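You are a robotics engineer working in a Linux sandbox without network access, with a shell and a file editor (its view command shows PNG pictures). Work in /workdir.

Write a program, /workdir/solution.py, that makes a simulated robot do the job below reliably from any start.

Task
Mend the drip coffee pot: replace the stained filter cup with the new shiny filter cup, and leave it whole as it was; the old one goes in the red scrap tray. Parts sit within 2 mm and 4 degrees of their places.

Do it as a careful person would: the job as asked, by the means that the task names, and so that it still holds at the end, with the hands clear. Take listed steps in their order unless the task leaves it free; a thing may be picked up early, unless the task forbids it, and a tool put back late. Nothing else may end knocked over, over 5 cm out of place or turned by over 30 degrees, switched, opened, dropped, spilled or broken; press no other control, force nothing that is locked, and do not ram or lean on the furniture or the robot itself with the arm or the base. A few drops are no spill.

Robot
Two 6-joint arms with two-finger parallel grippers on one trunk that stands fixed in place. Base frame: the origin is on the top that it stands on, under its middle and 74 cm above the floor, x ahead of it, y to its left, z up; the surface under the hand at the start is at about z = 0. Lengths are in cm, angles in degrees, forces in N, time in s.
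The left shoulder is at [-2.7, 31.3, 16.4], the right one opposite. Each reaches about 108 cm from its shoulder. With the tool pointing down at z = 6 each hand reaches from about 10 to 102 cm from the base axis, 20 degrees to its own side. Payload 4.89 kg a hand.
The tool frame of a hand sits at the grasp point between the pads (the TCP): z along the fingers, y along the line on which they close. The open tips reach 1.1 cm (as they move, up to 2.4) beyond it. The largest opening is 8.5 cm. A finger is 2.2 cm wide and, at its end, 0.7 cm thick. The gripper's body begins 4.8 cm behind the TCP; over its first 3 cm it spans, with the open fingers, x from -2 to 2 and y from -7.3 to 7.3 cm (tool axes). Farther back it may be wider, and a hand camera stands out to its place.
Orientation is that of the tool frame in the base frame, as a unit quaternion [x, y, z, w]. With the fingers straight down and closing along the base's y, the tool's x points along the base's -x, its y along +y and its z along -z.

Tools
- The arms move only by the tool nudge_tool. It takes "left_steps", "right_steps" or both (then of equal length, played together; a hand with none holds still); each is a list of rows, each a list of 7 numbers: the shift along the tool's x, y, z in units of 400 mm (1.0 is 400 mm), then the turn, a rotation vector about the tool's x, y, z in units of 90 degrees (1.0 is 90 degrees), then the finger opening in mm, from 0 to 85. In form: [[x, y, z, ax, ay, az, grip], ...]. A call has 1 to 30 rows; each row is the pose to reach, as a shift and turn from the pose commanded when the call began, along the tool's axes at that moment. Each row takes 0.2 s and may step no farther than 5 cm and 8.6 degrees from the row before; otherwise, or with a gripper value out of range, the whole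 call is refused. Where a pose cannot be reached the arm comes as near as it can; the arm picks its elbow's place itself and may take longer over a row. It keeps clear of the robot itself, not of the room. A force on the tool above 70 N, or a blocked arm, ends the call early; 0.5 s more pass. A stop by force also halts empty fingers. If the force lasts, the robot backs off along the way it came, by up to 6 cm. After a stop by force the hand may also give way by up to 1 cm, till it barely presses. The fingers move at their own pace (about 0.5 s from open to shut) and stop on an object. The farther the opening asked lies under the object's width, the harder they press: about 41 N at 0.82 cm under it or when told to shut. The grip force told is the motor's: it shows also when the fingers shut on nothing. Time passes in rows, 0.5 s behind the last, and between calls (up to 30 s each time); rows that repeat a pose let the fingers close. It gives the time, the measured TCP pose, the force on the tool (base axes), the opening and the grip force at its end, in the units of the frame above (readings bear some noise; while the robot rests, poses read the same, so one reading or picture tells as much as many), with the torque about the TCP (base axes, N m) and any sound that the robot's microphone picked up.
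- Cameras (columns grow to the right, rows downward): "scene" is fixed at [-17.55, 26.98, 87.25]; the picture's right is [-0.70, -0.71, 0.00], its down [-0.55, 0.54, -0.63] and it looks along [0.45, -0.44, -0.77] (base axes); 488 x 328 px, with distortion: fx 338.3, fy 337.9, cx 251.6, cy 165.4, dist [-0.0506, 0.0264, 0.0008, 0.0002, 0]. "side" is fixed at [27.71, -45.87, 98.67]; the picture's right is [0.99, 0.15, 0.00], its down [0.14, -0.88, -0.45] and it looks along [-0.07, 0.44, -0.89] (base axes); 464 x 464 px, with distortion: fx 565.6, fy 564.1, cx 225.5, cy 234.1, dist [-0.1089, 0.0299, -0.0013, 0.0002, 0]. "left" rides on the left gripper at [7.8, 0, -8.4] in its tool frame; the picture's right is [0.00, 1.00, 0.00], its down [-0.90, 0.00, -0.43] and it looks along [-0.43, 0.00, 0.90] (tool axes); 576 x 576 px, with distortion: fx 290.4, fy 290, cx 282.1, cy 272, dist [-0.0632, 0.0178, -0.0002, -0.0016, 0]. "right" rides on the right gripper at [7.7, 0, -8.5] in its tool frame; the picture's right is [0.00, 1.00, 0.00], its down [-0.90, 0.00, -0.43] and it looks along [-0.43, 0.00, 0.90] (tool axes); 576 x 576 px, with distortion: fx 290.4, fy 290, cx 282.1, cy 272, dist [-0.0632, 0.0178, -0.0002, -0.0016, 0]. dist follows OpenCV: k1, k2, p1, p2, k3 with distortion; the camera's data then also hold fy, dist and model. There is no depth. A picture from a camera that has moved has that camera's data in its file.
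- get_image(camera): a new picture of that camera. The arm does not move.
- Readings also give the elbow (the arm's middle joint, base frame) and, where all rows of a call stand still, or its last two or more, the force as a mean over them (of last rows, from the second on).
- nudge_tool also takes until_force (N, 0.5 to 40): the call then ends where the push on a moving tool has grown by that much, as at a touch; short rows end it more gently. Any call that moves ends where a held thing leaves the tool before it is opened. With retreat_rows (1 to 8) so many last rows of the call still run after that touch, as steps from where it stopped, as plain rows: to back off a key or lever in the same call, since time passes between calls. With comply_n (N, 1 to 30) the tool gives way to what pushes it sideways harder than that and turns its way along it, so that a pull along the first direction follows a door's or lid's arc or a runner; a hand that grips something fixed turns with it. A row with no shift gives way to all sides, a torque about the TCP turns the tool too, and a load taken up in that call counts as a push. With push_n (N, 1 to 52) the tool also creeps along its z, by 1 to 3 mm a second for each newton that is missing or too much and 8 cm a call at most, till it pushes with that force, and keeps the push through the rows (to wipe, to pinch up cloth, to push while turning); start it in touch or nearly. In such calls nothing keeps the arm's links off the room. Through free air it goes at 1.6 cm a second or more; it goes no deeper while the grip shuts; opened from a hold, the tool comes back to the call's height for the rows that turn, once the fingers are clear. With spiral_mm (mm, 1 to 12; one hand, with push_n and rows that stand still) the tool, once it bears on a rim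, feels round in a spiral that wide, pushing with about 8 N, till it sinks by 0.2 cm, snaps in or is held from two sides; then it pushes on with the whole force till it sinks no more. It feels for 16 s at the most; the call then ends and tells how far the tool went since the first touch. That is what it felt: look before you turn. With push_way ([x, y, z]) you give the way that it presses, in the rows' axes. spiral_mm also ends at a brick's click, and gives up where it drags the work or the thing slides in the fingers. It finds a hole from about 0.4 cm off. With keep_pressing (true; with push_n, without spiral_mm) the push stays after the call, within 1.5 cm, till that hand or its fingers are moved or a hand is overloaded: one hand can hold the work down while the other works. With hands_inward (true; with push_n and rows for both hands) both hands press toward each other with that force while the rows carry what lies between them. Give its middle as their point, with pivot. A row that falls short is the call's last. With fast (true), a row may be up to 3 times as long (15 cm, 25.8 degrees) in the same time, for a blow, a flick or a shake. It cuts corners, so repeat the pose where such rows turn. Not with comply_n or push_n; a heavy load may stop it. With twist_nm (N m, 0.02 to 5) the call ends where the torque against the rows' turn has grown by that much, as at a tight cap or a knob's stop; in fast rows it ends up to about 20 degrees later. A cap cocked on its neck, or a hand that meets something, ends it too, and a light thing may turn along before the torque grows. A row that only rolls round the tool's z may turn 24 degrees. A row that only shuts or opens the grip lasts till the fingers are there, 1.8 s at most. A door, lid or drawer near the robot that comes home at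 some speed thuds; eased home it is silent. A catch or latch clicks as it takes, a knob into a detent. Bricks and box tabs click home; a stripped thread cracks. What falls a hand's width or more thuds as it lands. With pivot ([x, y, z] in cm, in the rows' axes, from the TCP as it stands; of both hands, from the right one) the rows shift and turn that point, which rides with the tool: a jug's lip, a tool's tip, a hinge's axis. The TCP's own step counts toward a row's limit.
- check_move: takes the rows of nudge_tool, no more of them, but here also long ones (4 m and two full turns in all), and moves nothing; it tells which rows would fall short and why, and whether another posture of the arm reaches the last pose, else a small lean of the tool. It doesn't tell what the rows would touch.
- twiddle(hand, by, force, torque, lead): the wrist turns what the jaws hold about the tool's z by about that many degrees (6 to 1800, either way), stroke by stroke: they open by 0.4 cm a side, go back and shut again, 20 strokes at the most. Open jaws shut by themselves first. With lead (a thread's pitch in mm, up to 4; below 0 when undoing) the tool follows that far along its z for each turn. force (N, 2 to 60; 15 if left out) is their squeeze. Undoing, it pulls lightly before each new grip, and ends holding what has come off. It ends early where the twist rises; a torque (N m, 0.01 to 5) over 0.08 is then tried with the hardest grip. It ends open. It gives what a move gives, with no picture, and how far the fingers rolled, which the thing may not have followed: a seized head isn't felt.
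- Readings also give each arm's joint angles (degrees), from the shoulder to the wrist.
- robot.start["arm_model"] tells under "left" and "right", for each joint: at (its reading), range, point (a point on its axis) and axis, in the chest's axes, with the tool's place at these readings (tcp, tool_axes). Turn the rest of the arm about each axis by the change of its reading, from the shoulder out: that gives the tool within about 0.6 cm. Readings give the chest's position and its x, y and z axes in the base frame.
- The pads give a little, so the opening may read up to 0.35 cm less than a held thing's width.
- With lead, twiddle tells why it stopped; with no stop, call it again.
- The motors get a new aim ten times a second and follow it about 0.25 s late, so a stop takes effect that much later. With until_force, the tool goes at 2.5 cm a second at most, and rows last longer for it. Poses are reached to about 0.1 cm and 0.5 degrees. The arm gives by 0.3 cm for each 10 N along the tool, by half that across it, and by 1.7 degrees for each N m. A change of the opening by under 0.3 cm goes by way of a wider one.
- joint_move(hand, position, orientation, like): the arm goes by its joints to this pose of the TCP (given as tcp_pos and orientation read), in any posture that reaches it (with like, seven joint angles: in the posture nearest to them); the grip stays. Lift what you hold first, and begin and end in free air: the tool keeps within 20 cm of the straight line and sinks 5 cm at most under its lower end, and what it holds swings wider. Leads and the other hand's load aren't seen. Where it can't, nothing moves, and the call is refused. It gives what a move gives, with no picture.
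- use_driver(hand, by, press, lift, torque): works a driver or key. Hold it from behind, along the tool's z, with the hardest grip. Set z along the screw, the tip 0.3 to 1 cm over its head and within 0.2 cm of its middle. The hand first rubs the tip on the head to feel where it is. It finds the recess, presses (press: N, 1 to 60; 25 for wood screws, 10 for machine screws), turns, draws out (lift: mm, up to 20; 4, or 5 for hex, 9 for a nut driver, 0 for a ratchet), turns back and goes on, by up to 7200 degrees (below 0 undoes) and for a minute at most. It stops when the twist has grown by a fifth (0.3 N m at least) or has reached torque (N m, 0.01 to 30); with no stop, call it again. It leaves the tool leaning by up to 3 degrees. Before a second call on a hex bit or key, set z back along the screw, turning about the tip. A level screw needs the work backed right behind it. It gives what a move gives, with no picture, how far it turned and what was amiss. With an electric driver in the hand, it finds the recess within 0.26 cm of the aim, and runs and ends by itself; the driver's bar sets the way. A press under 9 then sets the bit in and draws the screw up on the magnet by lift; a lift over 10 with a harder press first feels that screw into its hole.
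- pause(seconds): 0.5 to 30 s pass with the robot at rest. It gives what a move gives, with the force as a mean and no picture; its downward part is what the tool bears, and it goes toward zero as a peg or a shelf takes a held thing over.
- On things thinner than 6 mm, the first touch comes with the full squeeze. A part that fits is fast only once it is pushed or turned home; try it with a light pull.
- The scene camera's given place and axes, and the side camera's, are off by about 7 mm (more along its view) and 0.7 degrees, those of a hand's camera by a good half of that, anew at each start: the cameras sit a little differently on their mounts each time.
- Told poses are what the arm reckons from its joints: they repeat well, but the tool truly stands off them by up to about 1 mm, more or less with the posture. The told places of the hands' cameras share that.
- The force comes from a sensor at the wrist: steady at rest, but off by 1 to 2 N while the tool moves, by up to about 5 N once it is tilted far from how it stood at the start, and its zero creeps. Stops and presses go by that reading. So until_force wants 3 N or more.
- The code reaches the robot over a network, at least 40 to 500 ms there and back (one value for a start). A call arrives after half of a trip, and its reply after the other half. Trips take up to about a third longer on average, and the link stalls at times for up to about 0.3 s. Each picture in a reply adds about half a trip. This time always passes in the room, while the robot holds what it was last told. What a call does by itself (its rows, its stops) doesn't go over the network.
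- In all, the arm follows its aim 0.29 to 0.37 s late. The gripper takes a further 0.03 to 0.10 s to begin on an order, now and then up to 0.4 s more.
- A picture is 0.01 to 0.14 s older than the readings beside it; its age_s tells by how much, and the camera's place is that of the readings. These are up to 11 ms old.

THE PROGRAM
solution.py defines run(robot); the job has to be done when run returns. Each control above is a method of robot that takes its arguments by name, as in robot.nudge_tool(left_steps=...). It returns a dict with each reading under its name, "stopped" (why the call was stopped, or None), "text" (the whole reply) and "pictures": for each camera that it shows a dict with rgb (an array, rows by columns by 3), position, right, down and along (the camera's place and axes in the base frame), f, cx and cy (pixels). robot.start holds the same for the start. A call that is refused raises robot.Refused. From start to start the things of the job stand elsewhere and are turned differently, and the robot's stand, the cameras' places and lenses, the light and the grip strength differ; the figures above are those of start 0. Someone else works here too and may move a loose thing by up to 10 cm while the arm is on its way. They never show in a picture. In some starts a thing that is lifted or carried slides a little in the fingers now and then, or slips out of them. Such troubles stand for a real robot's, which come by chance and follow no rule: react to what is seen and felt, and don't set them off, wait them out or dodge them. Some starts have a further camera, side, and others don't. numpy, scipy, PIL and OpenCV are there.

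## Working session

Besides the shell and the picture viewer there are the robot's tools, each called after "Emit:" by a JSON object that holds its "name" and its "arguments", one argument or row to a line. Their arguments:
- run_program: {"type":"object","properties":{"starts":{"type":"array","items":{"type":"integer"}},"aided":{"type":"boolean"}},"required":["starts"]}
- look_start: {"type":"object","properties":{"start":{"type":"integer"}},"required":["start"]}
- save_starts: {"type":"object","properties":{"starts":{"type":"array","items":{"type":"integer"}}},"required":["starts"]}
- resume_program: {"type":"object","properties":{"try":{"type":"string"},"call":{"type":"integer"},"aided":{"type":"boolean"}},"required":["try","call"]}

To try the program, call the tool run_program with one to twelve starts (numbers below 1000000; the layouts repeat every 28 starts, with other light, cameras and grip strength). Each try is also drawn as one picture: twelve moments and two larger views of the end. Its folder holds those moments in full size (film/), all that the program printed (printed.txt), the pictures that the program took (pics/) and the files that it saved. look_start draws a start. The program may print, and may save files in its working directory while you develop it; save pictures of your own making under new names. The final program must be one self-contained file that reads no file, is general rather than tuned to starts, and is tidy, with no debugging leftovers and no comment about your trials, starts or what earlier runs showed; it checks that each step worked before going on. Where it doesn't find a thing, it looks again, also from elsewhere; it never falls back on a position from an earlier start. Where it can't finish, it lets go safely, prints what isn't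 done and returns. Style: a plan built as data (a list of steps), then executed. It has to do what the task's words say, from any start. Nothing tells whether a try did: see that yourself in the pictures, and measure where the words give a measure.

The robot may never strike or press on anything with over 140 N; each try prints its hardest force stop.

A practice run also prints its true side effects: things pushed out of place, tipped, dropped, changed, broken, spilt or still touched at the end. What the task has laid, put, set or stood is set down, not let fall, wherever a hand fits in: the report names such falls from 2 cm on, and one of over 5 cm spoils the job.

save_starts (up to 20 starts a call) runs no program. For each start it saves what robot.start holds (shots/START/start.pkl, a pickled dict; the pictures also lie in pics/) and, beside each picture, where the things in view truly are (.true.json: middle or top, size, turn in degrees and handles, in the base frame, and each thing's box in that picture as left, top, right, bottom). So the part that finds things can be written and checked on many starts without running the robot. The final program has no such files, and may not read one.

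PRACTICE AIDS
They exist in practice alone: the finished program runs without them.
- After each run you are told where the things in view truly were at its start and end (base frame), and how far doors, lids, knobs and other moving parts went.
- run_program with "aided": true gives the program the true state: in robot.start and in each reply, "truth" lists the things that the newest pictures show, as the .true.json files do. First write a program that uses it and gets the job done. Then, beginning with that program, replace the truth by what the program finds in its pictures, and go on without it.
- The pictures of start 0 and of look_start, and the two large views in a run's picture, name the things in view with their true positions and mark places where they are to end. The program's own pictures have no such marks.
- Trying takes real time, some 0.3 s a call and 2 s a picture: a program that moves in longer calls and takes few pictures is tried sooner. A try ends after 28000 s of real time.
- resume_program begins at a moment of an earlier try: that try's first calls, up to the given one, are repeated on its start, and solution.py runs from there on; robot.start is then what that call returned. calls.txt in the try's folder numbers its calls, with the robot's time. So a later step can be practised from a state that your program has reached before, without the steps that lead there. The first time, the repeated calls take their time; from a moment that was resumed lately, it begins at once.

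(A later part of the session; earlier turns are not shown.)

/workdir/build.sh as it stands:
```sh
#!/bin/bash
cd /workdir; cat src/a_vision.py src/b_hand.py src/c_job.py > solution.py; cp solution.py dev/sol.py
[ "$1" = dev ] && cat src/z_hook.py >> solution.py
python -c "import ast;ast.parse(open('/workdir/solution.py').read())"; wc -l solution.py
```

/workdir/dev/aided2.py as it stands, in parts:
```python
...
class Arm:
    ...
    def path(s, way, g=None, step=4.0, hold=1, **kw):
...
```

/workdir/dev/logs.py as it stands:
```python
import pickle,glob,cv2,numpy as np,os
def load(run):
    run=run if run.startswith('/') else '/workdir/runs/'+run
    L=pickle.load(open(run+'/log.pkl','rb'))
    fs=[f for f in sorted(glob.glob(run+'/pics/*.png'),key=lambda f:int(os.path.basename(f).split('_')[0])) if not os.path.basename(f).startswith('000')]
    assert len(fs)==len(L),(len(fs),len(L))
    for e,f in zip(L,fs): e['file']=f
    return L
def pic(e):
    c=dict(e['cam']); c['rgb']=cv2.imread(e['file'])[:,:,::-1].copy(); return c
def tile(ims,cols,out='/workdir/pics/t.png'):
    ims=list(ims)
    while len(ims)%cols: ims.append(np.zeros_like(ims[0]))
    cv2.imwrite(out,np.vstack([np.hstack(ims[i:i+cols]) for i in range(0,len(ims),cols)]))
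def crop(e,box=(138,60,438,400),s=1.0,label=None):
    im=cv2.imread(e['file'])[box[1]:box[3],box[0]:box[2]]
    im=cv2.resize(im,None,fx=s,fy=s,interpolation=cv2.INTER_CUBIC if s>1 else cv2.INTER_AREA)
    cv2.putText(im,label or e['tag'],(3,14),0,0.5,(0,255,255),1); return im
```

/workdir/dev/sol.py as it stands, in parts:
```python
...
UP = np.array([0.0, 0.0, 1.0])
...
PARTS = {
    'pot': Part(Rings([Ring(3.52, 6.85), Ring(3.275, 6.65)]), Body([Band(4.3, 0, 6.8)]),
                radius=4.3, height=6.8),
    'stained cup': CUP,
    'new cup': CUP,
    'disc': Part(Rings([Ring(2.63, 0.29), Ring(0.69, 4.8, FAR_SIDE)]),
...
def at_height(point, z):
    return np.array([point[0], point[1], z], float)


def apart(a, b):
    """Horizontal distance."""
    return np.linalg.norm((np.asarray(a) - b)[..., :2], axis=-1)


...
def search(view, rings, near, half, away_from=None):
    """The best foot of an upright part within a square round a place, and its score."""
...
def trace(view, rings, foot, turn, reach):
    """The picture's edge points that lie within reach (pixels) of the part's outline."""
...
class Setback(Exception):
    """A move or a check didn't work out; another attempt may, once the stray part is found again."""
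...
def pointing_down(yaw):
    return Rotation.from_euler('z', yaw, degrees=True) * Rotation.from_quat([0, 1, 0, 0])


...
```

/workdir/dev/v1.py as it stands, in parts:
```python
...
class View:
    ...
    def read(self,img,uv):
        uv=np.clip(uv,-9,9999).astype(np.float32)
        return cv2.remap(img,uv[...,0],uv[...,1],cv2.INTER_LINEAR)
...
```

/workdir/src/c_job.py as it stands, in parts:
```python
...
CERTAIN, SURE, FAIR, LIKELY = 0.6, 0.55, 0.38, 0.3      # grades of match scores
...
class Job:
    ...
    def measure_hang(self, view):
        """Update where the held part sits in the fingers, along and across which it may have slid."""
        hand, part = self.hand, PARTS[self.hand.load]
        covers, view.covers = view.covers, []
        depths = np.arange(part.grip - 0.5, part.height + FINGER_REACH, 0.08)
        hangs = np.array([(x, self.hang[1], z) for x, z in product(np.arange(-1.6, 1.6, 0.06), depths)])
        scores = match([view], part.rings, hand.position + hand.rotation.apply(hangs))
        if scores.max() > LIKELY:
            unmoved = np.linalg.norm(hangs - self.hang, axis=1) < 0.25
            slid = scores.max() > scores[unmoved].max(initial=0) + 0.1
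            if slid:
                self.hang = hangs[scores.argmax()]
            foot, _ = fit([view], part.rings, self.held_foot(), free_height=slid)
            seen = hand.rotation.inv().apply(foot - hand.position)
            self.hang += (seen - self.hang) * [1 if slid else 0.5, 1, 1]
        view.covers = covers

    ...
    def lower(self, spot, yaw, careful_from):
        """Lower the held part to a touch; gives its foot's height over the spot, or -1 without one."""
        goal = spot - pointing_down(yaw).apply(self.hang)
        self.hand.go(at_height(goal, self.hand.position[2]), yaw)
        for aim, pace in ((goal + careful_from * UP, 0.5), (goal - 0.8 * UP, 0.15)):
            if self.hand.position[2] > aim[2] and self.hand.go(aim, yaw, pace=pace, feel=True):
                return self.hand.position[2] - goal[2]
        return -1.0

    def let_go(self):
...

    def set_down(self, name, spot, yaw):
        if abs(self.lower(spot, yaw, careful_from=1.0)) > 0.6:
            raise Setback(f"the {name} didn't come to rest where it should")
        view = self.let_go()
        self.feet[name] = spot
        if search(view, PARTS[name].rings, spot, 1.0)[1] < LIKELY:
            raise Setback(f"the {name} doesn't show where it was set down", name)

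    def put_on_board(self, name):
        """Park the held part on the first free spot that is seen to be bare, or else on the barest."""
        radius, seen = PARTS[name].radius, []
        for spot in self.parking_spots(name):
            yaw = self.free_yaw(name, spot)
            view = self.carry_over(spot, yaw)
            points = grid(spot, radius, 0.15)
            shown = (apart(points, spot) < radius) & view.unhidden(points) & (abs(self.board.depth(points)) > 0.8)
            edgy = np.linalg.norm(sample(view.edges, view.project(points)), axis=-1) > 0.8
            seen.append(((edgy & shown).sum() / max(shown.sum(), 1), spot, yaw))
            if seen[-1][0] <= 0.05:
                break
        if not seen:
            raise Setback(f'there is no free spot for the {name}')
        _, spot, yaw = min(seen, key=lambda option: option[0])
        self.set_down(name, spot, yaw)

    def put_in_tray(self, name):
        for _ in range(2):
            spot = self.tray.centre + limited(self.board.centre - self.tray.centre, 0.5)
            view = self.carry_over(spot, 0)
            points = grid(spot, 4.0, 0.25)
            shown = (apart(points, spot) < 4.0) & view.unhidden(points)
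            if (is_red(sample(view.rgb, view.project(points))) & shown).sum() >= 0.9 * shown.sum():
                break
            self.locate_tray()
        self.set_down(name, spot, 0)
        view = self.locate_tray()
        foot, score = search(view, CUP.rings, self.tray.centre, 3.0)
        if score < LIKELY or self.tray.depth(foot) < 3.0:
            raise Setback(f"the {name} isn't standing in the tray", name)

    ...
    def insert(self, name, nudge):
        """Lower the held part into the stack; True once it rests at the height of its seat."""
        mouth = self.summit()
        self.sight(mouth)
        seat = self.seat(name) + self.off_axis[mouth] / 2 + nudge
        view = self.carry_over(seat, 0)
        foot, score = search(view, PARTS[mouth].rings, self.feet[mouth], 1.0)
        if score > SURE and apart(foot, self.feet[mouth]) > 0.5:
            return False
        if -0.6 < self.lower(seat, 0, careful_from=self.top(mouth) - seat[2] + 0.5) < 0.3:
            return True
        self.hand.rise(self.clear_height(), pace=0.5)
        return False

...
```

```bash
cd /workdir; python - <<'E'
p='src/c_job.py'; s=open(p).read()
def rep(a,b):
    global s
    assert s.count(a)==1,a
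    s=s.replace(a,b)
rep('''product(np.arange(-1.6, 1.6, 0.06), depths)])
''','''product(np.arange(-1.2, 1.2, 0.06), depths)])
''')
rep('''        if scores.max() > LIKELY:
            unmoved = np.linalg.norm(hangs - self.hang, axis=1) < 0.25
            slid = scores.max() > scores[unmoved].max(initial=0) + 0.1
            if slid:
                self.hang = hangs[scores.argmax()]
''','''        slides = np.linalg.norm(hangs - self.hang, axis=1)
        best = (scores - 0.1 * slides).argmax()
        if scores[best] > LIKELY:
            slid = scores[best] > scores[slides < 0.25].max(initial=0) + 0.2
            if slid:
                self.hang = hangs[best]
''')
rep('''gives its foot's height over the spot, or -1 without one."""
        goal = spot - pointing_down(yaw).apply(self.hang)
''','''gives its foot's height over the spot, infinite without one."""
        goal = spot - pointing_down(yaw).apply(self.hang)
        lowest = at_height(goal, spot[2] + min(self.hang[2], PARTS[self.hand.load].grip) - 0.8)
''')
rep('''(goal - 0.8 * UP, 0.15)):''','''(lowest, 0.15)):''')
rep('''        return -1.0
''','''        return math.inf
''')
rep('''    def set_down(self, name, spot, yaw):
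        if abs(self.lower(spot, yaw, careful_from=1.0)) > 0.6:
            raise Setback(f"the {name} didn't come to rest where it should")
''','''    def set_down(self, name, spot, yaw, leeway):
        """Lower the held part and let it go, if it touches within this leeway of the spot's height."""
        height = self.lower(spot, yaw, careful_from=1.0)
        if abs(height) > leeway:
            raise Setback(f"the {name} didn't come to rest where it should")
        self.hang[2] += height
''')
rep('''key=lambda option: option[0])
        self.set_down(name, spot, yaw)''','''key=lambda option: option[0])
        self.set_down(name, spot, yaw, leeway=2.0)''')
rep('''self.set_down(name, spot, 0)''','''self.set_down(name, spot, 0, leeway=0.6)''')
rep('''        if score > SURE and apart(foot, self.feet[mouth]) > 0.5:
            return False
''','''        hidden = PARTS[name].radius > PARTS[mouth].radius and name == 'lid'
        if score > SURE and apart(foot, self.feet[mouth]) > 0.5 and not hidden:
            return False
''')
rep('''        foot, score = search(view, PARTS[mouth].rings, self.feet[mouth], 1.0)
        hidden = PARTS[name].radius > PARTS[mouth].radius and name == 'lid'
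        if score > SURE and apart(foot, self.feet[mouth]) > 0.5 and not hidden:
            return False
''','''        if name != 'lid':   # which hides too much of what lies below it
            foot, score = search(view, PARTS[mouth].rings, self.feet[mouth], 1.0)
            if score > SURE and apart(foot, self.feet[mouth]) > 0.5:
                return False
''')
open(p,'w').write(s)
E
./build.sh dev; python dev/t13.py | grep -v -E "lid was \[[^]]*5.6 *\] now \[[^]]*5\.(6|59) *\]" | awk '!/030_start25/ || NR%6==0'
```

```text
1476 solution.py
015_start46 38 dish was [0.05 0.03 3.29] now [0.11 0.05 3.29] true [ 0.05 -0.06  3.23] tilt 10 err [-0.06  0.11 -0.06]
015_start46 40 dish was [0.17 0.05 3.29] now [0.18 0.07 3.29] true [0.03 0.03 3.28] tilt 11 err [-0.15  0.04 -0.01]
015_start46 42 dish was [0.19 0.07 3.29] now [0.18 0.1  3.3 ] true [ 0.04 -0.02  3.21] tilt 11 err [-0.14  0.13 -0.09]
015_start46 44 dish was [0.17 0.1  3.3 ] now [0.18 0.07 3.3 ] true [ 0.02 -0.02  3.31] tilt 11 err [-0.16  0.09  0.01]
015_start46 45 dish was [0.19 0.07 3.3 ] now [0.2  0.05 3.3 ] true [ 0.04 -0.03  3.25] tilt 11 err [-0.16  0.08 -0.05]
030_start22 11 lid was [ 0.01 -0.04  5.35] now [ 0.03 -0.03  5.35] true [ 0.06 -0.01  5.1 ] tilt 0 err [ 0.03 -0.02 -0.25]
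030_start25 45 new cup was [0.01 0.   4.57] now [ 0.12 -0.01  6.99] true [0.04 0.04 6.98] tilt 1 err [-0.08 -0.05 -0.01]
030_start25 57 new cup was [0.01 0.   4.57] now [ 0.09 -0.12  7.05] true [ 0.03 -0.04  7.04] tilt 1 err [-0.06 -0.08 -0.01]
030_start25 69 new cup was [0.01 0.   4.57] now [ 0.15 -0.02  7.05] true [0.07 0.06 7.09] tilt 0 err [-0.08 -0.09  0.04]
030_start25 81 new cup was [0.01 0.   4.57] now [ 0.11 -0.08  7.21] true [-0.08 -0.04  7.3 ] tilt 0 err [-0.19 -0.04  0.09]
034_start121 36 disc was [0.08 0.03 7.26] now [0.74 0.   6.29] true [ 0.71 -0.06  6.39] tilt 0 err [-0.03  0.06  0.1 ]
034_start121 38 disc was [0.08 0.03 7.26] now [0.73 0.02 6.61] true [0.77 0.02 6.67] tilt 0 err [ 0.04 -0.    0.06]
034_start121 40 disc was [0.08 0.03 7.26] now [0.76 0.03 6.61] true [ 0.74 -0.02  6.68] tilt 0 err [-0.02  0.05  0.07]
034_start121 41 disc was [0.08 0.03 7.26] now [0.73 0.03 6.61] true [ 0.73 -0.01  6.71] tilt 0 err [0.   0.03 0.1 ]
034_start121 42 disc was [0.08 0.03 7.26] now [0.77 0.03 6.5 ] true [ 0.77 -0.01  6.69] tilt 1 err [-0.    0.03  0.19]
lid 94 max err [0.19 0.16 0.31]
dish 92 max err [0.19 0.15 0.09]
disc 88 max err [0.18 0.16 0.11]
stained cup 43 max err [0.15 0.15 0.1 ]
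new cup 42 max err [0.17 0.14 0.05]
new cup 69 here pct [0.   0.   0.82] nb-here max [0.39 0.4  0.43 0.45] fake .7 [0.5  0.69] fake 3 [0.1  0.25]
disc 44 here pct [0.75 0.75 0.84] nb-here max [0. 0. 0. 0.] fake .7 [0.41 0.52] fake 3 [0.71 0.92]
dish 47 here pct [0.68 0.71 0.77] nb-here max [0. 0. 0. 0.] fake .7 [0.37 0.41] fake 3 [0.78 0.94]
lid 42 here pct [0.25 0.31 0.4 ] nb-here max [0.18 0.18 0.25 0.26] fake .7 [0.41 0.6 ] fake 3 [0.36 0.44]
```

Emit:
{"name": "run_program", "arguments": {
  "starts": [205,206,207,208,209,210,211,212,213,214,215,216],
  "aided": true
}}

```text
start 205: the program ran to its end; ended at 328 s after 187 calls; force stops 0; side effects: none; picture: runs/035_start205/film.png
truly, at the start (base frame, cm): drip pot middle [15.7, -11.6, 4.2], turned -90.0 degrees; shiny filter cup middle [18.7, -23.9, 4.2], turned 180.0 degrees; drip pot lid middle [15.7, -11.5, 14.5], turned -90.0 degrees; stained filter cup middle [15.7, -11.5, 9.4], turned -90.0 degrees; scrap top [16.2, 17.8, 0.4], turned -103.0 degrees; dial middle [70.0, -14.0, 20.8], turned to 0.0 degrees (shut 0.0, open 355.0); kitchen timer middle [70.0, -14.0, 17.7], turned 0.0 degrees; drip coffee pot leaflet middle [39.3, -8.9, 13.3], turned -91.0 degrees; kitchen scale tare button middle [78.5, -48.6, 17.9], slid to -0.0 (shut 0.0, open 0.2); kitchen scale middle [73.0, -40.0, 16.9], turned 0.0 degrees; empty can middle [84.0, -23.0, 21.9], turned 0.0 degrees; empty can middle [87.0, -10.0, 21.9], turned 0.0 degrees
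truly, at the end (base frame, cm): drip pot middle [15.7, -11.6, 4.2], turned -90.0 degrees; shiny filter cup middle [15.7, -11.5, 9.4], turned -90.0 degrees; drip pot lid middle [15.7, -11.5, 14.5], turned -89.0 degrees; stained filter cup middle [16.3, 17.5, 3.8], turned -90.0 degrees; scrap top [16.2, 17.8, 0.4], turned -103.0 degrees; drip coffee pot leaflet middle [39.3, -8.9, 13.3], turned -91.0 degrees; coffee board middle [15.7, -11.5, 0.4], turned -90.0 degrees
truly, parts that move: dial turns from 0 (shut) to 355 (open) degrees: 0 at the start, 0 to 0 on the way, 0 at the end; kitchen scale tare button slides from 0 (shut) to 2 (open) mm: -0 at the start, -0 to -0 on the way, -0 at the end; bag clip jaw turns from 0 (shut) to 110 (open) degrees: -0 at the start, -0 to -0 on the way, -0 at the end; white pastry box lid flap turns from 90 (shut) to 0 (open) degrees: 0 at the start, 0 to 0 on the way, 0 at the end
Done: the pot is whole with the new cup, and the stained cup is in the tray. @187

start 206: the program ran to its end; ended at 330 s after 188 calls; force stops 0; side effects: none; picture: runs/035_start206/film.png
truly, at the start (base frame, cm): drip pot middle [15.7, -11.6, 4.2], turned -90.0 degrees; shiny filter cup middle [18.7, -23.9, 4.2], turned -180.0 degrees; drip pot lid middle [15.7, -11.5, 14.5], turned -90.0 degrees; stained filter cup middle [15.7, -11.5, 9.4], turned -90.0 degrees; scrap top [15.6, 16.0, 0.4], turned -110.0 degrees; dial middle [70.0, -14.0, 20.8], turned to 0.0 degrees (shut 0.0, open 355.0); kitchen timer middle [70.0, -14.0, 17.7], turned 0.0 degrees; drip coffee pot leaflet middle [39.7, -5.8, 13.3], turned -92.0 degrees; empty can middle [87.0, -10.0, 21.9], turned 0.0 degrees; kitchen scale middle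 [73.0, -40.0, 16.9], turned 0.0 degrees; kitchen scale tare button middle [78.5, -48.6, 17.9], slid to -0.0 (shut 0.0, open 0.2); empty can middle [84.0, -23.0, 21.9], turned 0.0 degrees
truly, at the end (base frame, cm): drip pot middle [15.6, -11.8, 4.2], turned -91.0 degrees; shiny filter cup middle [15.6, -11.6, 9.4], turned -95.0 degrees; drip pot lid middle [15.5, -11.6, 14.5], turned -90.0 degrees; stained filter cup middle [15.8, 15.8, 3.8], turned -90.0 degrees; scrap top [15.6, 16.0, 0.4], turned -110.0 degrees; drip coffee pot leaflet middle [39.7, -5.8, 13.3], turned -92.0 degrees; coffee board middle [15.7, -11.5, 0.4], turned -90.0 degrees
truly, parts that move: dial turns from 0 (shut) to 355 (open) degrees: 0 at the start, 0 to 0 on the way, 0 at the end; kitchen scale tare button slides from 0 (shut) to 2 (open) mm: -0 at the start, -0 to -0 on the way, -0 at the end; bag clip jaw turns from 0 (shut) to 110 (open) degrees: -0 at the start, -0 to -0 on the way, -0 at the end
Done: the pot is whole with the new cup, and the stained cup is in the tray. @188

start 207: the program ran to its end; ended at 319 s after 189 calls; force stops 0; side effects: none; picture: runs/035_start207/film.png
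truly, at the start (base frame, cm): drip pot middle [25.7, -11.6, 4.2], turned -90.0 degrees; shiny filter cup middle [28.7, -23.9, 4.2], turned -180.0 degrees; drip pot lid middle [25.7, -11.5, 14.5], turned -90.0 degrees; stained filter cup middle [25.7, -11.5, 9.4], turned -90.0 degrees; scrap top [25.7, 15.5, 0.4], turned -96.0 degrees; kitchen scale middle [83.0, -40.0, 16.9], turned 0.0 degrees; dial middle [80.0, -14.0, 20.8], turned to 0.0 degrees (shut 0.0, open 355.0); drip coffee pot leaflet middle [48.8, -14.7, 13.3], turned -98.0 degrees; kitchen timer middle [80.0, -14.0, 17.7], turned 0.0 degrees; kitchen scale tare button middle [88.5, -48.6, 17.9], slid to -0.0 (shut 0.0, open 0.2); empty can middle [97.0, -10.0, 21.9], turned 0.0 degrees; empty can middle [94.0, -23.0, 21.9], turned 0.0 degrees
truly, at the end (base frame, cm): drip pot middle [25.7, -11.6, 4.2], turned -90.0 degrees; shiny filter cup middle [25.7, -11.5, 9.4], turned -91.0 degrees; drip pot lid middle [25.7, -11.6, 14.5], turned -85.0 degrees; stained filter cup middle [25.8, 15.1, 3.8], turned -95.0 degrees; scrap top [25.7, 15.5, 0.4], turned -96.0 degrees; drip coffee pot leaflet middle [48.8, -14.7, 13.3], turned -98.0 degrees; coffee board middle [25.7, -11.5, 0.4], turned -90.0 degrees
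truly, parts that move: dial turns from 0 (shut) to 355 (open) degrees: 0 at the start, 0 to 0 on the way, 0 at the end; kitchen scale tare button slides from 0 (shut) to 2 (open) mm: -0 at the start, -0 to -0 on the way, -0 at the end; bag clip jaw turns from 0 (shut) to 110 (open) degrees: -0 at the start, -0 to -0 on the way, -0 at the end
Done: the pot is whole with the new cup, and the stained cup is in the tray. @189

start 208: the program ran to its end; ended at 441 s after 196 calls; force stops 0; side effects: none; picture: runs/035_start208/film.png
truly, at the start (base frame, cm): drip pot middle [25.7, -11.6, 4.2], turned -90.0 degrees; shiny filter cup middle [28.7, -23.9, 4.2], turned -180.0 degrees; drip pot lid middle [25.7, -11.5, 14.5], turned -90.0 degrees; stained filter cup middle [25.7, -11.5, 9.4], turned -90.0 degrees; scrap top [29.6, 15.6, 0.4], turned -80.0 degrees; drip coffee pot leaflet middle [49.6, -13.2, 13.3], turned -89.0 degrees; dial middle [80.0, -14.0, 20.8], turned to 0.0 degrees (shut 0.0, open 355.0); kitchen timer middle [80.0, -14.0, 17.7], turned 0.0 degrees; kitchen scale middle [83.0, -40.0, 16.9], turned 0.0 degrees; red scrap tray middle [29.6, 15.6, 1.4], turned -80.0 degrees
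truly, at the end (base frame, cm): drip pot middle [25.7, -11.6, 4.2], turned -90.0 degrees; shiny filter cup middle [25.7, -11.5, 9.4], turned -90.0 degrees; drip pot lid middle [25.8, -11.6, 14.5], turned -91.0 degrees; stained filter cup middle [29.6, 15.3, 3.8], turned -89.0 degrees; scrap top [29.6, 15.6, 0.4], turned -80.0 degrees; drip coffee pot leaflet middle [49.6, -13.2, 13.3], turned -89.0 degrees; coffee board middle [25.7, -11.5, 0.4], turned -90.0 degrees
truly, parts that move: dial turns from 0 (shut) to 355 (open) degrees: 0 at the start, 0 to 0 on the way, 0 at the end; bag clip jaw turns from 0 (shut) to 110 (open) degrees: -0 at the start, -0 to -0 on the way, -0 at the end
Done: the pot is whole with the new cup, and the stained cup is in the tray. @196

start 209: the program ran to its end; ended at 382 s after 194 calls; force stops 0; side effects: none; picture: runs/035_start209/film.png
truly, at the start (base frame, cm): drip pot middle [39.3, -3.4, 4.2], turned 90.0 degrees; shiny filter cup middle [36.3, 8.9, 4.2], turned 0.0 degrees; drip pot lid middle [39.3, -3.5, 14.5], turned 90.0 degrees; stained filter cup middle [39.3, -3.5, 9.4], turned 90.0 degrees; scrap top [34.9, -32.5, 0.4], turned 90.0 degrees; red scrap tray middle [34.9, -32.5, 1.4], turned 90.0 degrees; coffee board middle [39.3, -3.5, 0.4], turned 90.0 degrees
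truly, at the end (base frame, cm): drip pot middle [39.3, -3.4, 4.2], turned 90.0 degrees; shiny filter cup middle [39.3, -3.5, 9.4], turned 90.0 degrees; drip pot lid middle [39.3, -3.5, 14.5], turned 90.0 degrees; stained filter cup middle [35.1, -32.2, 3.8], turned 90.0 degrees; scrap top [34.9, -32.5, 0.4], turned 90.0 degrees; coffee board middle [39.3, -3.5, 0.4], turned 90.0 degrees; drip coffee pot leaflet middle [16.5, 0.1, 13.3], turned 91.0 degrees
truly, parts that move: bag clip jaw turns from 0 (shut) to 110 (open) degrees: -0 at the start, -0 to -0 on the way, -0 at the end
Done: the pot is whole with the new cup, and the stained cup is in the tray. @194

start 210: the program ran to its end; ended at 393 s after 189 calls; force stops 0; side effects: none; picture: runs/035_start210/film.png
truly, at the start (base frame, cm): drip pot middle [20.7, -11.6, 4.2], turned -90.0 degrees; shiny filter cup middle [23.7, -23.9, 4.2], turned -180.0 degrees; drip pot lid middle [20.7, -11.5, 14.5], turned -90.0 degrees; stained filter cup middle [20.7, -11.5, 9.4], turned -90.0 degrees; scrap top [22.4, 14.8, 0.4], turned -84.0 degrees; drip coffee pot leaflet middle [44.4, -0.9, 13.3], turned -78.0 degrees; dial middle [75.0, -14.0, 20.8], turned to 0.0 degrees (shut 0.0, open 355.0); coffee board middle [20.7, -11.5, 0.4], turned -90.0 degrees; kitchen scale middle [78.0, -40.0, 16.9], turned 0.0 degrees; kitchen timer middle [75.0, -14.0, 17.7], turned 0.0 degrees; red scrap tray middle [22.4, 14.8, 1.4], turned -84.0 degrees
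truly, at the end (base frame, cm): drip pot middle [20.7, -11.6, 4.2], turned -90.0 degrees; shiny filter cup middle [20.7, -11.7, 9.4], turned -90.0 degrees; drip pot lid middle [20.7, -11.6, 14.5], turned -90.0 degrees; stained filter cup middle [22.5, 14.5, 3.8], turned -90.0 degrees; scrap top [22.4, 14.8, 0.4], turned -84.0 degrees; drip coffee pot leaflet middle [44.4, -0.9, 13.3], turned -78.0 degrees; coffee board middle [20.7, -11.5, 0.4], turned -90.0 degrees
truly, parts that move: dial turns from 0 (shut) to 355 (open) degrees: 0 at the start, 0 to 0 on the way, 0 at the end; bag clip jaw turns from 0 (shut) to 110 (open) degrees: -0 at the start, -0 to -0 on the way, -0 at the end
Done: the pot is whole with the new cup, and the stained cup is in the tray. @189

start 211: the program ran to its end; ended at 397 s after 189 calls; force stops 0; side effects: none; picture: runs/035_start211/film.png
truly, at the start (base frame, cm): drip pot middle [15.7, -11.6, 4.2], turned -90.0 degrees; shiny filter cup middle [18.7, -23.9, 4.2], turned -180.0 degrees; drip pot lid middle [15.7, -11.5, 14.5], turned -90.0 degrees; stained filter cup middle [15.7, -11.5, 9.4], turned -90.0 degrees; scrap top [16.9, 15.4, 0.4], turned -70.0 degrees; drip coffee pot leaflet middle [39.1, -10.3, 13.3], turned -93.0 degrees; dial middle [70.0, -14.0, 20.8], turned to 0.0 degrees (shut 0.0, open 355.0); kitchen timer middle [70.0, -14.0, 17.7], turned 0.0 degrees; kitchen scale middle [73.0, -40.0, 16.9], turned 0.0 degrees; coffee board middle [15.7, -11.5, 0.4], turned -90.0 degrees; kitchen scale tare button middle [78.5, -48.6, 17.9], slid to -0.0 (shut 0.0, open 0.2); red scrap tray middle [16.9, 15.4, 1.4], turned -70.0 degrees
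truly, at the end (base frame, cm): drip pot middle [15.7, -11.6, 4.2], turned -90.0 degrees; shiny filter cup middle [15.7, -11.6, 9.4], turned -95.0 degrees; drip pot lid middle [15.7, -11.6, 14.5], turned -89.0 degrees; stained filter cup middle [17.1, 15.0, 3.8], turned -90.0 degrees; scrap top [16.9, 15.4, 0.4], turned -70.0 degrees; drip coffee pot leaflet middle [39.1, -10.3, 13.3], turned -93.0 degrees; coffee board middle [15.7, -11.5, 0.4], turned -90.0 degrees
truly, parts that move: dial turns from 0 (shut) to 355 (open) degrees: 0 at the start, 0 to 0 on the way, 0 at the end; kitchen scale tare button slides from 0 (shut) to 2 (open) mm: -0 at the start, -0 to -0 on the way, -0 at the end; bag clip jaw turns from 0 (shut) to 110 (open) degrees: -0 at the start, -0 to -0 on the way, -0 at the end
Done: the pot is whole with the new cup, and the stained cup is in the tray. @189

start 212: the program ran to its end; ended at 321 s after 188 calls; force stops 0; side effects: none; picture: runs/035_start212/film.png
truly, at the start (base frame, cm): drip pot middle [39.3, -3.4, 4.2], turned 90.0 degrees; shiny filter cup middle [36.3, 8.9, 4.2], turned 0.0 degrees; drip pot lid middle [39.3, -3.5, 14.5], turned 90.0 degrees; stained filter cup middle [39.3, -3.5, 9.4], turned 90.0 degrees; scrap top [37.3, -34.7, 0.4], turned 108.0 degrees; red scrap tray middle [37.3, -34.7, 1.4], turned 108.0 degrees
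truly, at the end (base frame, cm): drip pot middle [39.3, -3.4, 4.2], turned 90.0 degrees; shiny filter cup middle [39.3, -3.5, 9.4], turned 90.0 degrees; drip pot lid middle [39.4, -3.5, 14.5], turned 91.0 degrees; stained filter cup middle [37.4, -34.4, 3.8], turned 90.0 degrees; scrap top [37.3, -34.7, 0.4], turned 108.0 degrees; coffee board middle [39.3, -3.5, 0.4], turned 90.0 degrees; drip coffee pot leaflet middle [16.0, 1.4, 13.3], turned 89.0 degrees
truly, parts that move: bag clip jaw turns from 0 (shut) to 110 (open) degrees: -0 at the start, -0 to -0 on the way, -0 at the end
Done: the pot is whole with the new cup, and the stained cup is in the tray. @188

start 213: the program ran to its end; ended at 392 s after 232 calls; force stops 0; side effects: none; picture: runs/035_start213/film.png
truly, at the start (base frame, cm): drip pot middle [38.6, -3.3, 4.2], turned 91.0 degrees; shiny filter cup middle [35.3, 8.9, 4.2], turned 1.0 degrees; drip pot lid middle [38.6, -3.4, 14.5], turned 91.0 degrees; stained filter cup middle [38.6, -3.4, 9.4], turned 91.0 degrees; scrap top [33.5, -32.6, 0.4], turned 114.0 degrees; red scrap tray middle [33.5, -32.6, 1.4], turned 114.0 degrees
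truly, at the end (base frame, cm): drip pot middle [38.6, -3.3, 4.2], turned 91.0 degrees; shiny filter cup middle [38.6, -3.4, 9.4], turned 91.0 degrees; drip pot lid middle [38.6, -3.4, 14.5], turned 91.0 degrees; stained filter cup middle [33.6, -32.3, 3.8], turned 91.0 degrees; scrap top [33.5, -32.6, 0.4], turned 114.0 degrees; coffee board middle [38.6, -3.4, 0.4], turned 91.0 degrees; drip coffee pot leaflet middle [17.1, 3.8, 13.3], turned 91.0 degrees
truly, parts that move: bag clip jaw turns from 0 (shut) to 110 (open) degrees: -0 at the start, -0 to -0 on the way, -0 at the end
put the spreader dish back: the dish wouldn't go in and needs a fresh grip @184
Done: the pot is whole with the new cup, and the stained cup is in the tray. @232

start 214: the program ran to its end; ended at 343 s after 188 calls; force stops 0; side effects: none; picture: runs/035_start214/film.png
truly, at the start (base frame, cm): drip pot middle [39.3, -3.4, 4.2], turned 90.0 degrees; shiny filter cup middle [36.3, 8.9, 4.2], turned 0.0 degrees; drip pot lid middle [39.3, -3.5, 14.5], turned 90.0 degrees; stained filter cup middle [39.3, -3.5, 9.4], turned 90.0 degrees; scrap top [38.7, -31.8, 0.4], turned 110.0 degrees; red scrap tray middle [38.7, -31.8, 1.4], turned 110.0 degrees; coffee board middle [39.3, -3.5, 0.4], turned 90.0 degrees
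truly, at the end (base frame, cm): drip pot middle [39.3, -3.4, 4.2], turned 90.0 degrees; shiny filter cup middle [39.3, -3.4, 9.4], turned 90.0 degrees; drip pot lid middle [39.3, -3.4, 14.5], turned 90.0 degrees; stained filter cup middle [38.9, -31.5, 3.8], turned 90.0 degrees; scrap top [38.7, -31.8, 0.4], turned 110.0 degrees; coffee board middle [39.3, -3.5, 0.4], turned 90.0 degrees; drip coffee pot leaflet middle [16.9, 0.0, 13.3], turned 89.0 degrees
truly, parts that move: bag clip jaw turns from 0 (shut) to 110 (open) degrees: -0 at the start, -0 to -0 on the way, -0 at the end
Done: the pot is whole with the new cup, and the stained cup is in the tray. @188

start 215: the program ran to its end; ended at 400 s after 232 calls; force stops 0; side effects: none; picture: runs/035_start215/film.png
truly, at the start (base frame, cm): drip pot middle [15.7, -11.6, 4.2], turned -90.0 degrees; shiny filter cup middle [18.7, -23.9, 4.2], turned 180.0 degrees; drip pot lid middle [15.7, -11.5, 14.5], turned -90.0 degrees; stained filter cup middle [15.7, -11.5, 9.4], turned -90.0 degrees; scrap top [16.5, 15.3, 0.4], turned -75.0 degrees; drip coffee pot leaflet middle [39.1, -4.6, 13.3], turned -100.0 degrees; kitchen scale tare button middle [78.5, -48.6, 17.9], slid to -0.0 (shut 0.0, open 0.2); kitchen scale middle [73.0, -40.0, 16.9], turned 0.0 degrees; dial middle [70.0, -14.0, 20.8], turned to 0.0 degrees (shut 0.0, open 355.0); kitchen timer middle [70.0, -14.0, 17.7], turned 0.0 degrees
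truly, at the end (base frame, cm): drip pot middle [15.7, -11.6, 4.2], turned -90.0 degrees; shiny filter cup middle [15.6, -11.5, 9.4], turned -90.0 degrees; drip pot lid middle [15.7, -11.4, 14.5], turned -90.0 degrees; stained filter cup middle [16.7, 15.0, 3.8], turned -90.0 degrees; scrap top [16.5, 15.3, 0.4], turned -75.0 degrees; drip coffee pot leaflet middle [39.1, -4.6, 13.3], turned -100.0 degrees; coffee board middle [15.7, -11.5, 0.4], turned -90.0 degrees
truly, parts that move: kitchen scale tare button slides from 0 (shut) to 2 (open) mm: -0 at the start, -0 to -0 on the way, -0 at the end; dial turns from 0 (shut) to 355 (open) degrees: 0 at the start, 0 to 0 on the way, 0 at the end; bag clip jaw turns from 0 (shut) to 110 (open) degrees: -0 at the start, -0 to -0 on the way, -0 at the end
put the spreader dish back: the dish wouldn't go in and needs a fresh grip @184
Done: the pot is whole with the new cup, and the stained cup is in the tray. @232

start 216: the program ran to its end; ended at 432 s after 213 calls; force stops 0; side effects: none; picture: runs/035_start216/film.png
truly, at the start (base frame, cm): drip pot middle [25.7, -11.6, 4.2], turned -90.0 degrees; shiny filter cup middle [28.7, -23.9, 4.2], turned -180.0 degrees; drip pot lid middle [25.7, -11.5, 14.5], turned -90.0 degrees; stained filter cup middle [25.7, -11.5, 9.4], turned -90.0 degrees; scrap top [25.8, 13.2, 0.4], turned -90.0 degrees; drip coffee pot leaflet middle [48.2, -9.0, 13.3], turned -82.0 degrees; dial middle [80.0, -14.0, 20.8], turned to 0.0 degrees (shut 0.0, open 355.0); kitchen timer middle [80.0, -14.0, 17.7], turned 0.0 degrees; kitchen scale middle [83.0, -40.0, 16.9], turned 0.0 degrees; kitchen scale tare button middle [88.5, -48.6, 17.9],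 slid to -0.0 (shut 0.0, open 0.2)
truly, at the end (base frame, cm): drip pot middle [25.7, -11.6, 4.2], turned -90.0 degrees; shiny filter cup middle [25.7, -11.6, 9.4], turned -91.0 degrees; drip pot lid middle [25.7, -11.6, 14.5], turned -90.0 degrees; stained filter cup middle [26.0, 12.8, 3.8], turned -90.0 degrees; scrap top [25.8, 13.2, 0.4], turned -90.0 degrees; drip coffee pot leaflet middle [48.2, -9.0, 13.3], turned -82.0 degrees; coffee board middle [25.7, -11.5, 0.4], turned -90.0 degrees
truly, parts that move: dial turns from 0 (shut) to 355 (open) degrees: 0 at the start, 0 to 0 on the way, 0 at the end; kitchen scale tare button slides from 0 (shut) to 2 (open) mm: -0 at the start, -0 to -0 on the way, -0 at the end; bag clip jaw turns from 0 (shut) to 110 (open) degrees: -0 at the start, -0 to -0 on the way, -0 at the end
take off the spreader dish: the dish slipped out of the fingers @53
Done: the pot is whole with the new cup, and the stained cup is in the tray. @213
```

```bash
cd /workdir; cat > dev/anom.sh <<'E'
#!/bin/bash
for d in runs/$1_start*; do echo "== $d"; grep -E "LOWER|FOUND|!!!|heard" $d/trace.txt | grep -v -E "LOWER [a-z ]+ -?0\.[01][0-9] hang \[ ?-?0\.[01]?[0-9]? " | grep -v "Done: the pot" | cut -c1-230; done
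E
chmod +x dev/anom.sh; dev/anom.sh 035
```

```text
== runs/035_start205
== runs/035_start206
== runs/035_start207
  LOWER disc 0.79 hang [-0.01  0.03  5.43]
== runs/035_start208
  LOWER lid 0.73 hang [0.01 0.1  5.34]
== runs/035_start209
== runs/035_start210
== runs/035_start211
== runs/035_start212
== runs/035_start213
  LOWER dish 0.47 hang [ 0.05 -0.09  3.35]
  LOWER dish 0.45 hang [ 0.1  -0.03  3.35]
  LOWER dish 1.56 hang [ 0.15 -0.02  3.35]
  LOWER dish 0.46 hang [ 0.18 -0.06  3.35]
!!! put the spreader dish back: the dish wouldn't go in and needs a fresh grip
== runs/035_start214
== runs/035_start215
  LOWER dish 0.80 hang [ 0.04 -0.05  3.27]
  LOWER dish 0.75 hang [ 0.02 -0.04  3.28]
  LOWER dish 0.71 hang [-0.01 -0.06  3.28]
!!! put the spreader dish back: the dish wouldn't go in and needs a fresh grip
== runs/035_start216
53 put_on_board/set_down/lower t120 [30.61  1.38  5.07] err [ 0.05 -0.05 10.85] yaw 0 op 0.0 F [-0.2, -0.1, 0.0] stopped in row 7 (left hand):   ['heard: thud']
!!! take off the spreader dish: the dish slipped out of the fingers
  FOUND dish middle [30.22  1.11  2.1 ] tilt 0 bearing 0 ['pot', 'stained cup', 'disc'] TRUE ([30.2, 1.1, 2.1], 0)
```

```bash
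cd /workdir; for s in 213 215; do echo == $s; awk '/LOWER disc/{n++} n>=2' runs/035_start$s/trace.txt | grep -E "fit (dish|stained)|LOWER|insert/lower|carry_over/travel|!!!" | sed 's/transfer\///; s/put_on_pot\///; s/ yaw.*HELD/ HELD/' | cut -c1-150 | head -42; done; python - <<'E'
import sys; sys.path[:0]=['dev']
from logs import *
for r in ('035_start213','035_start215'):
    for e in load(r):
        if e['held']=='dish' and 'insert' in e['tag'] and 'carry' in e['tag']:
            print(r,[ (t['name'],t['centre']) for t in e['truth'] if t['name'] in('shiny filter cup','water spreader dish')], e['feet']['new cup'].round(2), e['feet']['pot'].round(2))
E
```

```text
== 213
  LOWER disc -0.00 hang [-0.   -0.01  5.54]
     fit dish n1 [ 43.46 -16.12   0.8 ] d [-0.03  0.02  0.  ] tilt 0.0
     fit dish n2 [ 43.47 -16.11   0.81] d [0.01 0.02 0.01] tilt 0.0
     fit stained cup n1 [38.65 -3.42  6.  ] d [-0.02  0.05  0.  ] tilt 0.0
154 insert/carry_over/travel t274 [38.65 -3.44 18.5 ] err [-0.    0.07 -0.05] HELD err [0.04 0.02 0.4 ] tilt 0 
     fit dish n1 [38.56 -3.47 15.1 ] d [-0.09 -0.09  0.  ] tilt 0.0
156 insert/lower t275 [38.7  -3.35 18.45] err [-0.04 -0.02  0.  ] HELD err [ 0.01 -0.07  0.4 ] tilt 0 
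157 insert/lower t277 [38.7  -3.35 16.65] err [ 0.02  0.06 -0.  ] HELD err [-0.01 -0.07  0.5 ] tilt 0 
158 insert/lower t280 [38.7  -3.35 14.1 ] err [0.02 0.02 1.32] HELD err [ 0.08 -0.1   0.47] tilt 0 
  LOWER dish 0.47 hang [ 0.05 -0.09  3.35]
     fit stained cup n1 [38.68 -3.4   6.  ] d [0.03 0.03 0.  ] tilt 0.0
162 insert/carry_over/travel t287 [38.71 -3.33 18.5 ] err [-0.    0.    0.02] HELD err [-0.03 -0.12  0.47] tilt 0 
     fit dish n1 [38.56 -3.36 15.17] d [-0.11  0.06 -0.  ] tilt 0.0
164 insert/lower t288 [38.77 -3.39 18.52] err [0.04 0.   0.01] HELD err [ 0.01 -0.02  0.48] tilt 0 
165 insert/lower t290 [38.77 -3.39 16.65] err [ 0.01 -0.03  0.06] HELD err [-0.04 -0.07  0.56] tilt 1 
166 insert/lower t293 [38.77 -3.39 14.1 ] err [-0.02  0.    1.3 ] HELD err [0.03 0.01 0.45] tilt 0 
  LOWER dish 0.45 hang [ 0.1  -0.03  3.35]
     fit stained cup n1 [38.68 -3.39  6.  ] d [-0.  0.  0.] tilt 0.0
170 insert/carry_over/travel t300 [38.85 -3.39 18.5 ] err [ 0.01  0.01 -0.02] HELD err [ 0.04 -0.01  0.43] tilt 0 
     fit dish n1 [38.64 -3.4  15.13] d [-0.1   0.01 -0.  ] tilt 0.0
172 insert/lower t301 [38.9  -3.4  18.48] err [-0.04  0.02  0.  ] HELD err [-0.09  0.02  0.43] tilt 0 
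173 insert/lower t303 [38.9  -3.4  16.65] err [ 0.   -0.06  0.02] HELD err [-0.03  0.    0.52] tilt 1 
174 insert/lower t304 [38.9 -3.4 14.1] err [ 0.01 -0.06  2.41] HELD err [-0.02  0.    0.66] tilt 3 
  LOWER dish 1.56 hang [ 0.15 -0.02  3.35]
177 put_on_board/carry_over/travel t309 [33.08  9.27 18.5 ] err [0.09 0.04 0.01] HELD err [-0.1   0.04  0.56] tilt 2 
     fit dish n1 [32.94  9.31 15.16] d [-0.05 -0.02 -0.  ] tilt 0.0
  LOWER dish 0.46 hang [ 0.18 -0.06  3.35]
!!! put the spreader dish back: the dish wouldn't go in and needs a fresh grip
     fit dish n1 [33.07  9.29  0.8 ] d [0.04 0.01 0.  ] tilt 0.0
     fit dish n2 [33.06  9.29  0.8 ] d [-0.01 -0.01  0.  ] tilt 0.0
     fit stained cup n1 [38.71 -3.42  6.  ] d [ 0.04 -0.03  0.  ] tilt 0.0
199 insert/carry_over/travel t344 [38.74 -3.43 18.5 ] err [ 0.02 -0.02 -0.01] HELD err [ 0.1   0.05 -0.03] tilt 0 
     fit dish n1 [38.71 -3.47 15.17] d [ 0.01 -0.02  0.  ] tilt 0.0
201 insert/lower t346 [38.73 -3.41 18.49] err [ 0.04 -0.06  0.  ] HELD err [ 0.01  0.   -0.03] tilt 0 
202 insert/lower t348 [38.73 -3.41 16.62] err [-0.03  0.04  0.04] HELD err [0.06 0.02 0.04] tilt 1 
203 insert/lower t351 [38.73 -3.41 14.1 ] err [0.02 0.02 0.82] HELD err [ 0.08 -0.02  0.  ] tilt 0 
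  LOWER dish 0.00 hang [ 0.05 -0.02  3.32]
     fit dish n2 [38.71 -3.38 11.6 ] d [-0.02 -0.02 -0.  ] tilt 0.3
     fit dish n1 [38.72 -3.38 11.6 ] d [-0.01 -0.02  0.  ] tilt 0.0
     fit dish n1 [38.72 -3.41 11.6 ] d [ 0.   -0.03  0.  ] tilt 0.0
222 insert/carry_over/travel t377 [38.66 -3.43 21.8 ] err [0.01 0.04 0.06] HELD err [0.08 0.01 0.07] tilt 0 
224 insert/lower t378 [38.66 -3.37 21.86] err [ 0.02 -0.03 -0.01] HELD err [ 0.09 -0.06  0.06] tilt 0 
== 215
  LOWER disc -0.01 hang [ 0.02 -0.04  5.56]
     fit dish n1 [13.07  1.51  0.8 ] d [-0.02  0.08  0.  ] tilt 0.0
     fit dish n2 [13.08  1.5   0.81] d [ 0.01 -0.01  0.01] tilt 0.0
     fit stained cup n1 [ 15.65 -11.58   6.01] d [-0.02 -0.06  0.01] tilt 0.0
154 insert/carry_over/travel t281 [ 15.7  -11.56  18.5 ] err [-0.02 -0.07  0.02] HELD err [ 0.06 -0.03  0.05] tilt 0 
     fit dish n1 [ 15.63 -11.68  15.25] d [-0.03 -0.05 -0.  ] tilt 0.0
156 insert/lower t282 [ 15.71 -11.51  18.52] err [-0.   -0.03 -0.03] HELD err [ 0.08 -0.09  0.02] tilt 0 
157 insert/lower t284 [ 15.71 -11.51  16.57] err [-0.01  0.05  0.02] HELD err [ 0.04 -0.11  0.02] tilt 0 
158 insert/lower t286 [ 15.71 -11.51  14.07] err [-0.01  0.04  1.6 ] HELD err [ 0.05 -0.03  0.2 ] tilt 3 
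  LOWER dish 0.80 hang [ 0.04 -0.05  3.27]
     fit stained cup n1 [ 15.64 -11.57   6.01] d [-0.01 -0.07  0.01] tilt 0.0
162 insert/carry_over/travel t293 [ 15.71 -11.5   18.5 ] err [-0.03 -0.02  0.  ] HELD err [ 0.03 -0.07  0.13] tilt 3 
     fit dish n1 [ 15.68 -11.56  15.22] d [ 0.05  0.01 -0.  ] tilt 0.0
164 insert/lower t294 [ 15.68 -11.51  18.5 ] err [ 0.01 -0.01 -0.01] HELD err [ 0.07 -0.06  0.11] tilt 3 
165 insert/lower t296 [ 15.68 -11.51  16.58] err [ 0.02  0.06 -0.02] HELD err [ 0.08 -0.    0.18] tilt 3 
166 insert/lower t299 [ 15.68 -11.51  14.08] err [0.03 0.03 1.55] HELD err [ 0.09 -0.03  0.25] tilt 4 
  LOWER dish 0.75 hang [ 0.02 -0.04  3.28]
     fit stained cup n1 [ 15.64 -11.57   6.  ] d [-0. -0.  0.] tilt 0.0
170 insert/carry_over/travel t305 [ 15.76 -11.51  18.5 ] err [-0.01  0.   -0.01] HELD err [ 0.02 -0.05  0.21] tilt 4 
     fit dish n1 [ 15.77 -11.57  15.21] d [ 0.05 -0.02 -0.  ] tilt 0.0
172 insert/lower t307 [ 15.74 -11.49  18.49] err [ 0.01 -0.02 -0.02] HELD err [ 0.08 -0.07  0.19] tilt 4 
173 insert/lower t309 [ 15.74 -11.49  16.58] err [-0.    0.03  0.04] HELD err [ 0.14 -0.12  0.24] tilt 4 
174 insert/lower t311 [ 15.74 -11.49  14.08] err [-0.03  0.04  1.51] HELD err [ 0.1  -0.11  0.31] tilt 6 
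  LOWER dish 0.71 hang [-0.01 -0.06  3.28]
177 put_on_board/carry_over/travel t316 [ 20.82 -24.01  18.5 ] err [-0.04 -0.02 -0.03] HELD err [ 0.11 -0.09  0.29] tilt 5 
     fit dish n1 [ 20.83 -24.08  15.19] d [ 0.02  0.   -0.  ] tilt 0.0
  LOWER dish -0.02 hang [-0.02 -0.06  3.28]
!!! put the spreader dish back: the dish wouldn't go in and needs a fresh grip
     fit dish n1 [ 20.7  -24.04   0.8 ] d [-0.03 -0.06  0.  ] tilt 0.0
     fit dish n2 [ 20.71 -24.06   0.81] d [ 0.01 -0.02  0.01] tilt 0.0
     fit stained cup n1 [ 15.63 -11.54   6.01] d [-0.01 -0.05  0.01] tilt 0.0
199 insert/carry_over/travel t352 [ 15.6  -11.54  18.5 ] err [-0.01 -0.06  0.02] HELD err [ 0.05  0.   -0.  ] tilt 0 
     fit dish n1 [ 15.67 -11.67  15.2 ] d [ 0.02 -0.07 -0.  ] tilt 0.0
201 insert/lower t354 [ 15.59 -11.47  18.52] err [ 0.02 -0.04 -0.01] HELD err [ 0.08 -0.08 -0.01] tilt 0 
202 insert/lower t356 [ 15.59 -11.47  16.62] err [-0.    0.05  0.03] HELD err [ 0.06 -0.1   0.03] tilt 0 
203 insert/lower t359 [ 15.59 -11.47  14.1 ] err [-0.    0.02  0.83] HELD err [ 0.08 -0.12  0.01] tilt 0 
  LOWER dish 0.01 hang [-0.07 -0.07  3.32]
     fit dish n2 [ 15.66 -11.48  11.62] d [ 0.03 -0.01  0.02] tilt 0.6
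     fit dish n1 [ 15.65 -11.48  11.61] d [ 0.03 -0.01  0.01] tilt 0.0
     fit dish n1 [ 15.63 -11.49  11.6 ] d [-0.02 -0.01  0.  ] tilt 0.0
222 insert/carry_over/travel t384 [ 15.75 -11.52  21.8 ] err [-0.06  0.06  0.03] HELD err [-0.13 -0.03  0.04] tilt 1 
224 insert/lower t386 [ 15.69 -11.44  21.83] err [ 0.01 -0.02 -0.01] HELD err [ 0.01 -0.06  0.03] tilt 0 
035_start213 [('shiny filter cup', [38.6, -3.4, 9.4]), ('water spreader dish', [38.6, -3.4, 16.0])] [38.65 -3.42  6.  ] [38.65 -3.45  0.8 ]
035_start213 [('shiny filter cup', [38.6, -3.4, 9.4]), ('water spreader dish', [38.7, -3.3, 16.0])] [38.68 -3.4   6.  ] [38.65 -3.45  0.8 ]
035_start213 [('shiny filter cup', [38.6, -3.4, 9.4]), ('water spreader dish', [38.8, -3.4, 16.0])] [38.68 -3.39  6.  ] [38.65 -3.45  0.8 ]
035_start213 [('shiny filter cup', [38.6, -3.4, 9.4]), ('water spreader dish', [38.6, -3.5, 16.5])] [38.71 -3.42  6.  ] [38.65 -3.45  0.8 ]
035_start215 [('shiny filter cup', [15.6, -11.5, 9.4]), ('water spreader dish', [15.6, -11.6, 16.5])] [ 15.65 -11.58   6.  ] [ 15.7  -11.55   0.8 ]
035_start215 [('shiny filter cup', [15.6, -11.5, 9.4]), ('water spreader dish', [15.6, -11.5, 16.6])] [ 15.64 -11.57   6.  ] [ 15.7  -11.55   0.8 ]
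035_start215 [('shiny filter cup', [15.6, -11.5, 9.4]), ('water spreader dish', [15.7, -11.5, 16.6])] [ 15.64 -11.57   6.  ] [ 15.7  -11.55   0.8 ]
035_start215 [('shiny filter cup', [15.6, -11.5, 9.4]), ('water spreader dish', [15.6, -11.6, 16.5])] [ 15.63 -11.54   6.  ] [ 15.7  -11.55   0.8 ]
```

```bash
cd /workdir; for d in runs/033_start* runs/035_start*; do echo -n "$(basename $d):$(ls $d/pics | grep -c 000_side.png) "; done; echo; ./build.sh dev; cat > src/x_blank.py <<'E'

_run_blank = run
def run(robot):
    for p in robot.start['pictures'].values(): p['rgb'] = np.zeros_like(p['rgb'])
    _run_blank(robot)
E
cat src/x_blank.py >> solution.py
```

```text
033_start112:1 033_start113:1 033_start114:1 033_start115:1 033_start116:1 033_start117:1 033_start118:1 033_start119:1 033_start120:1 033_start121:1 033_start122:1 033_start123:1 035_start205:1 035_start206:1 035_start207:1 035_start208:1 035_start209:1 035_start210:1 035_start211:1 035_start212:1 035_start213:1 035_start214:1 035_start215:1 035_start216:1 
1476 solution.py
```

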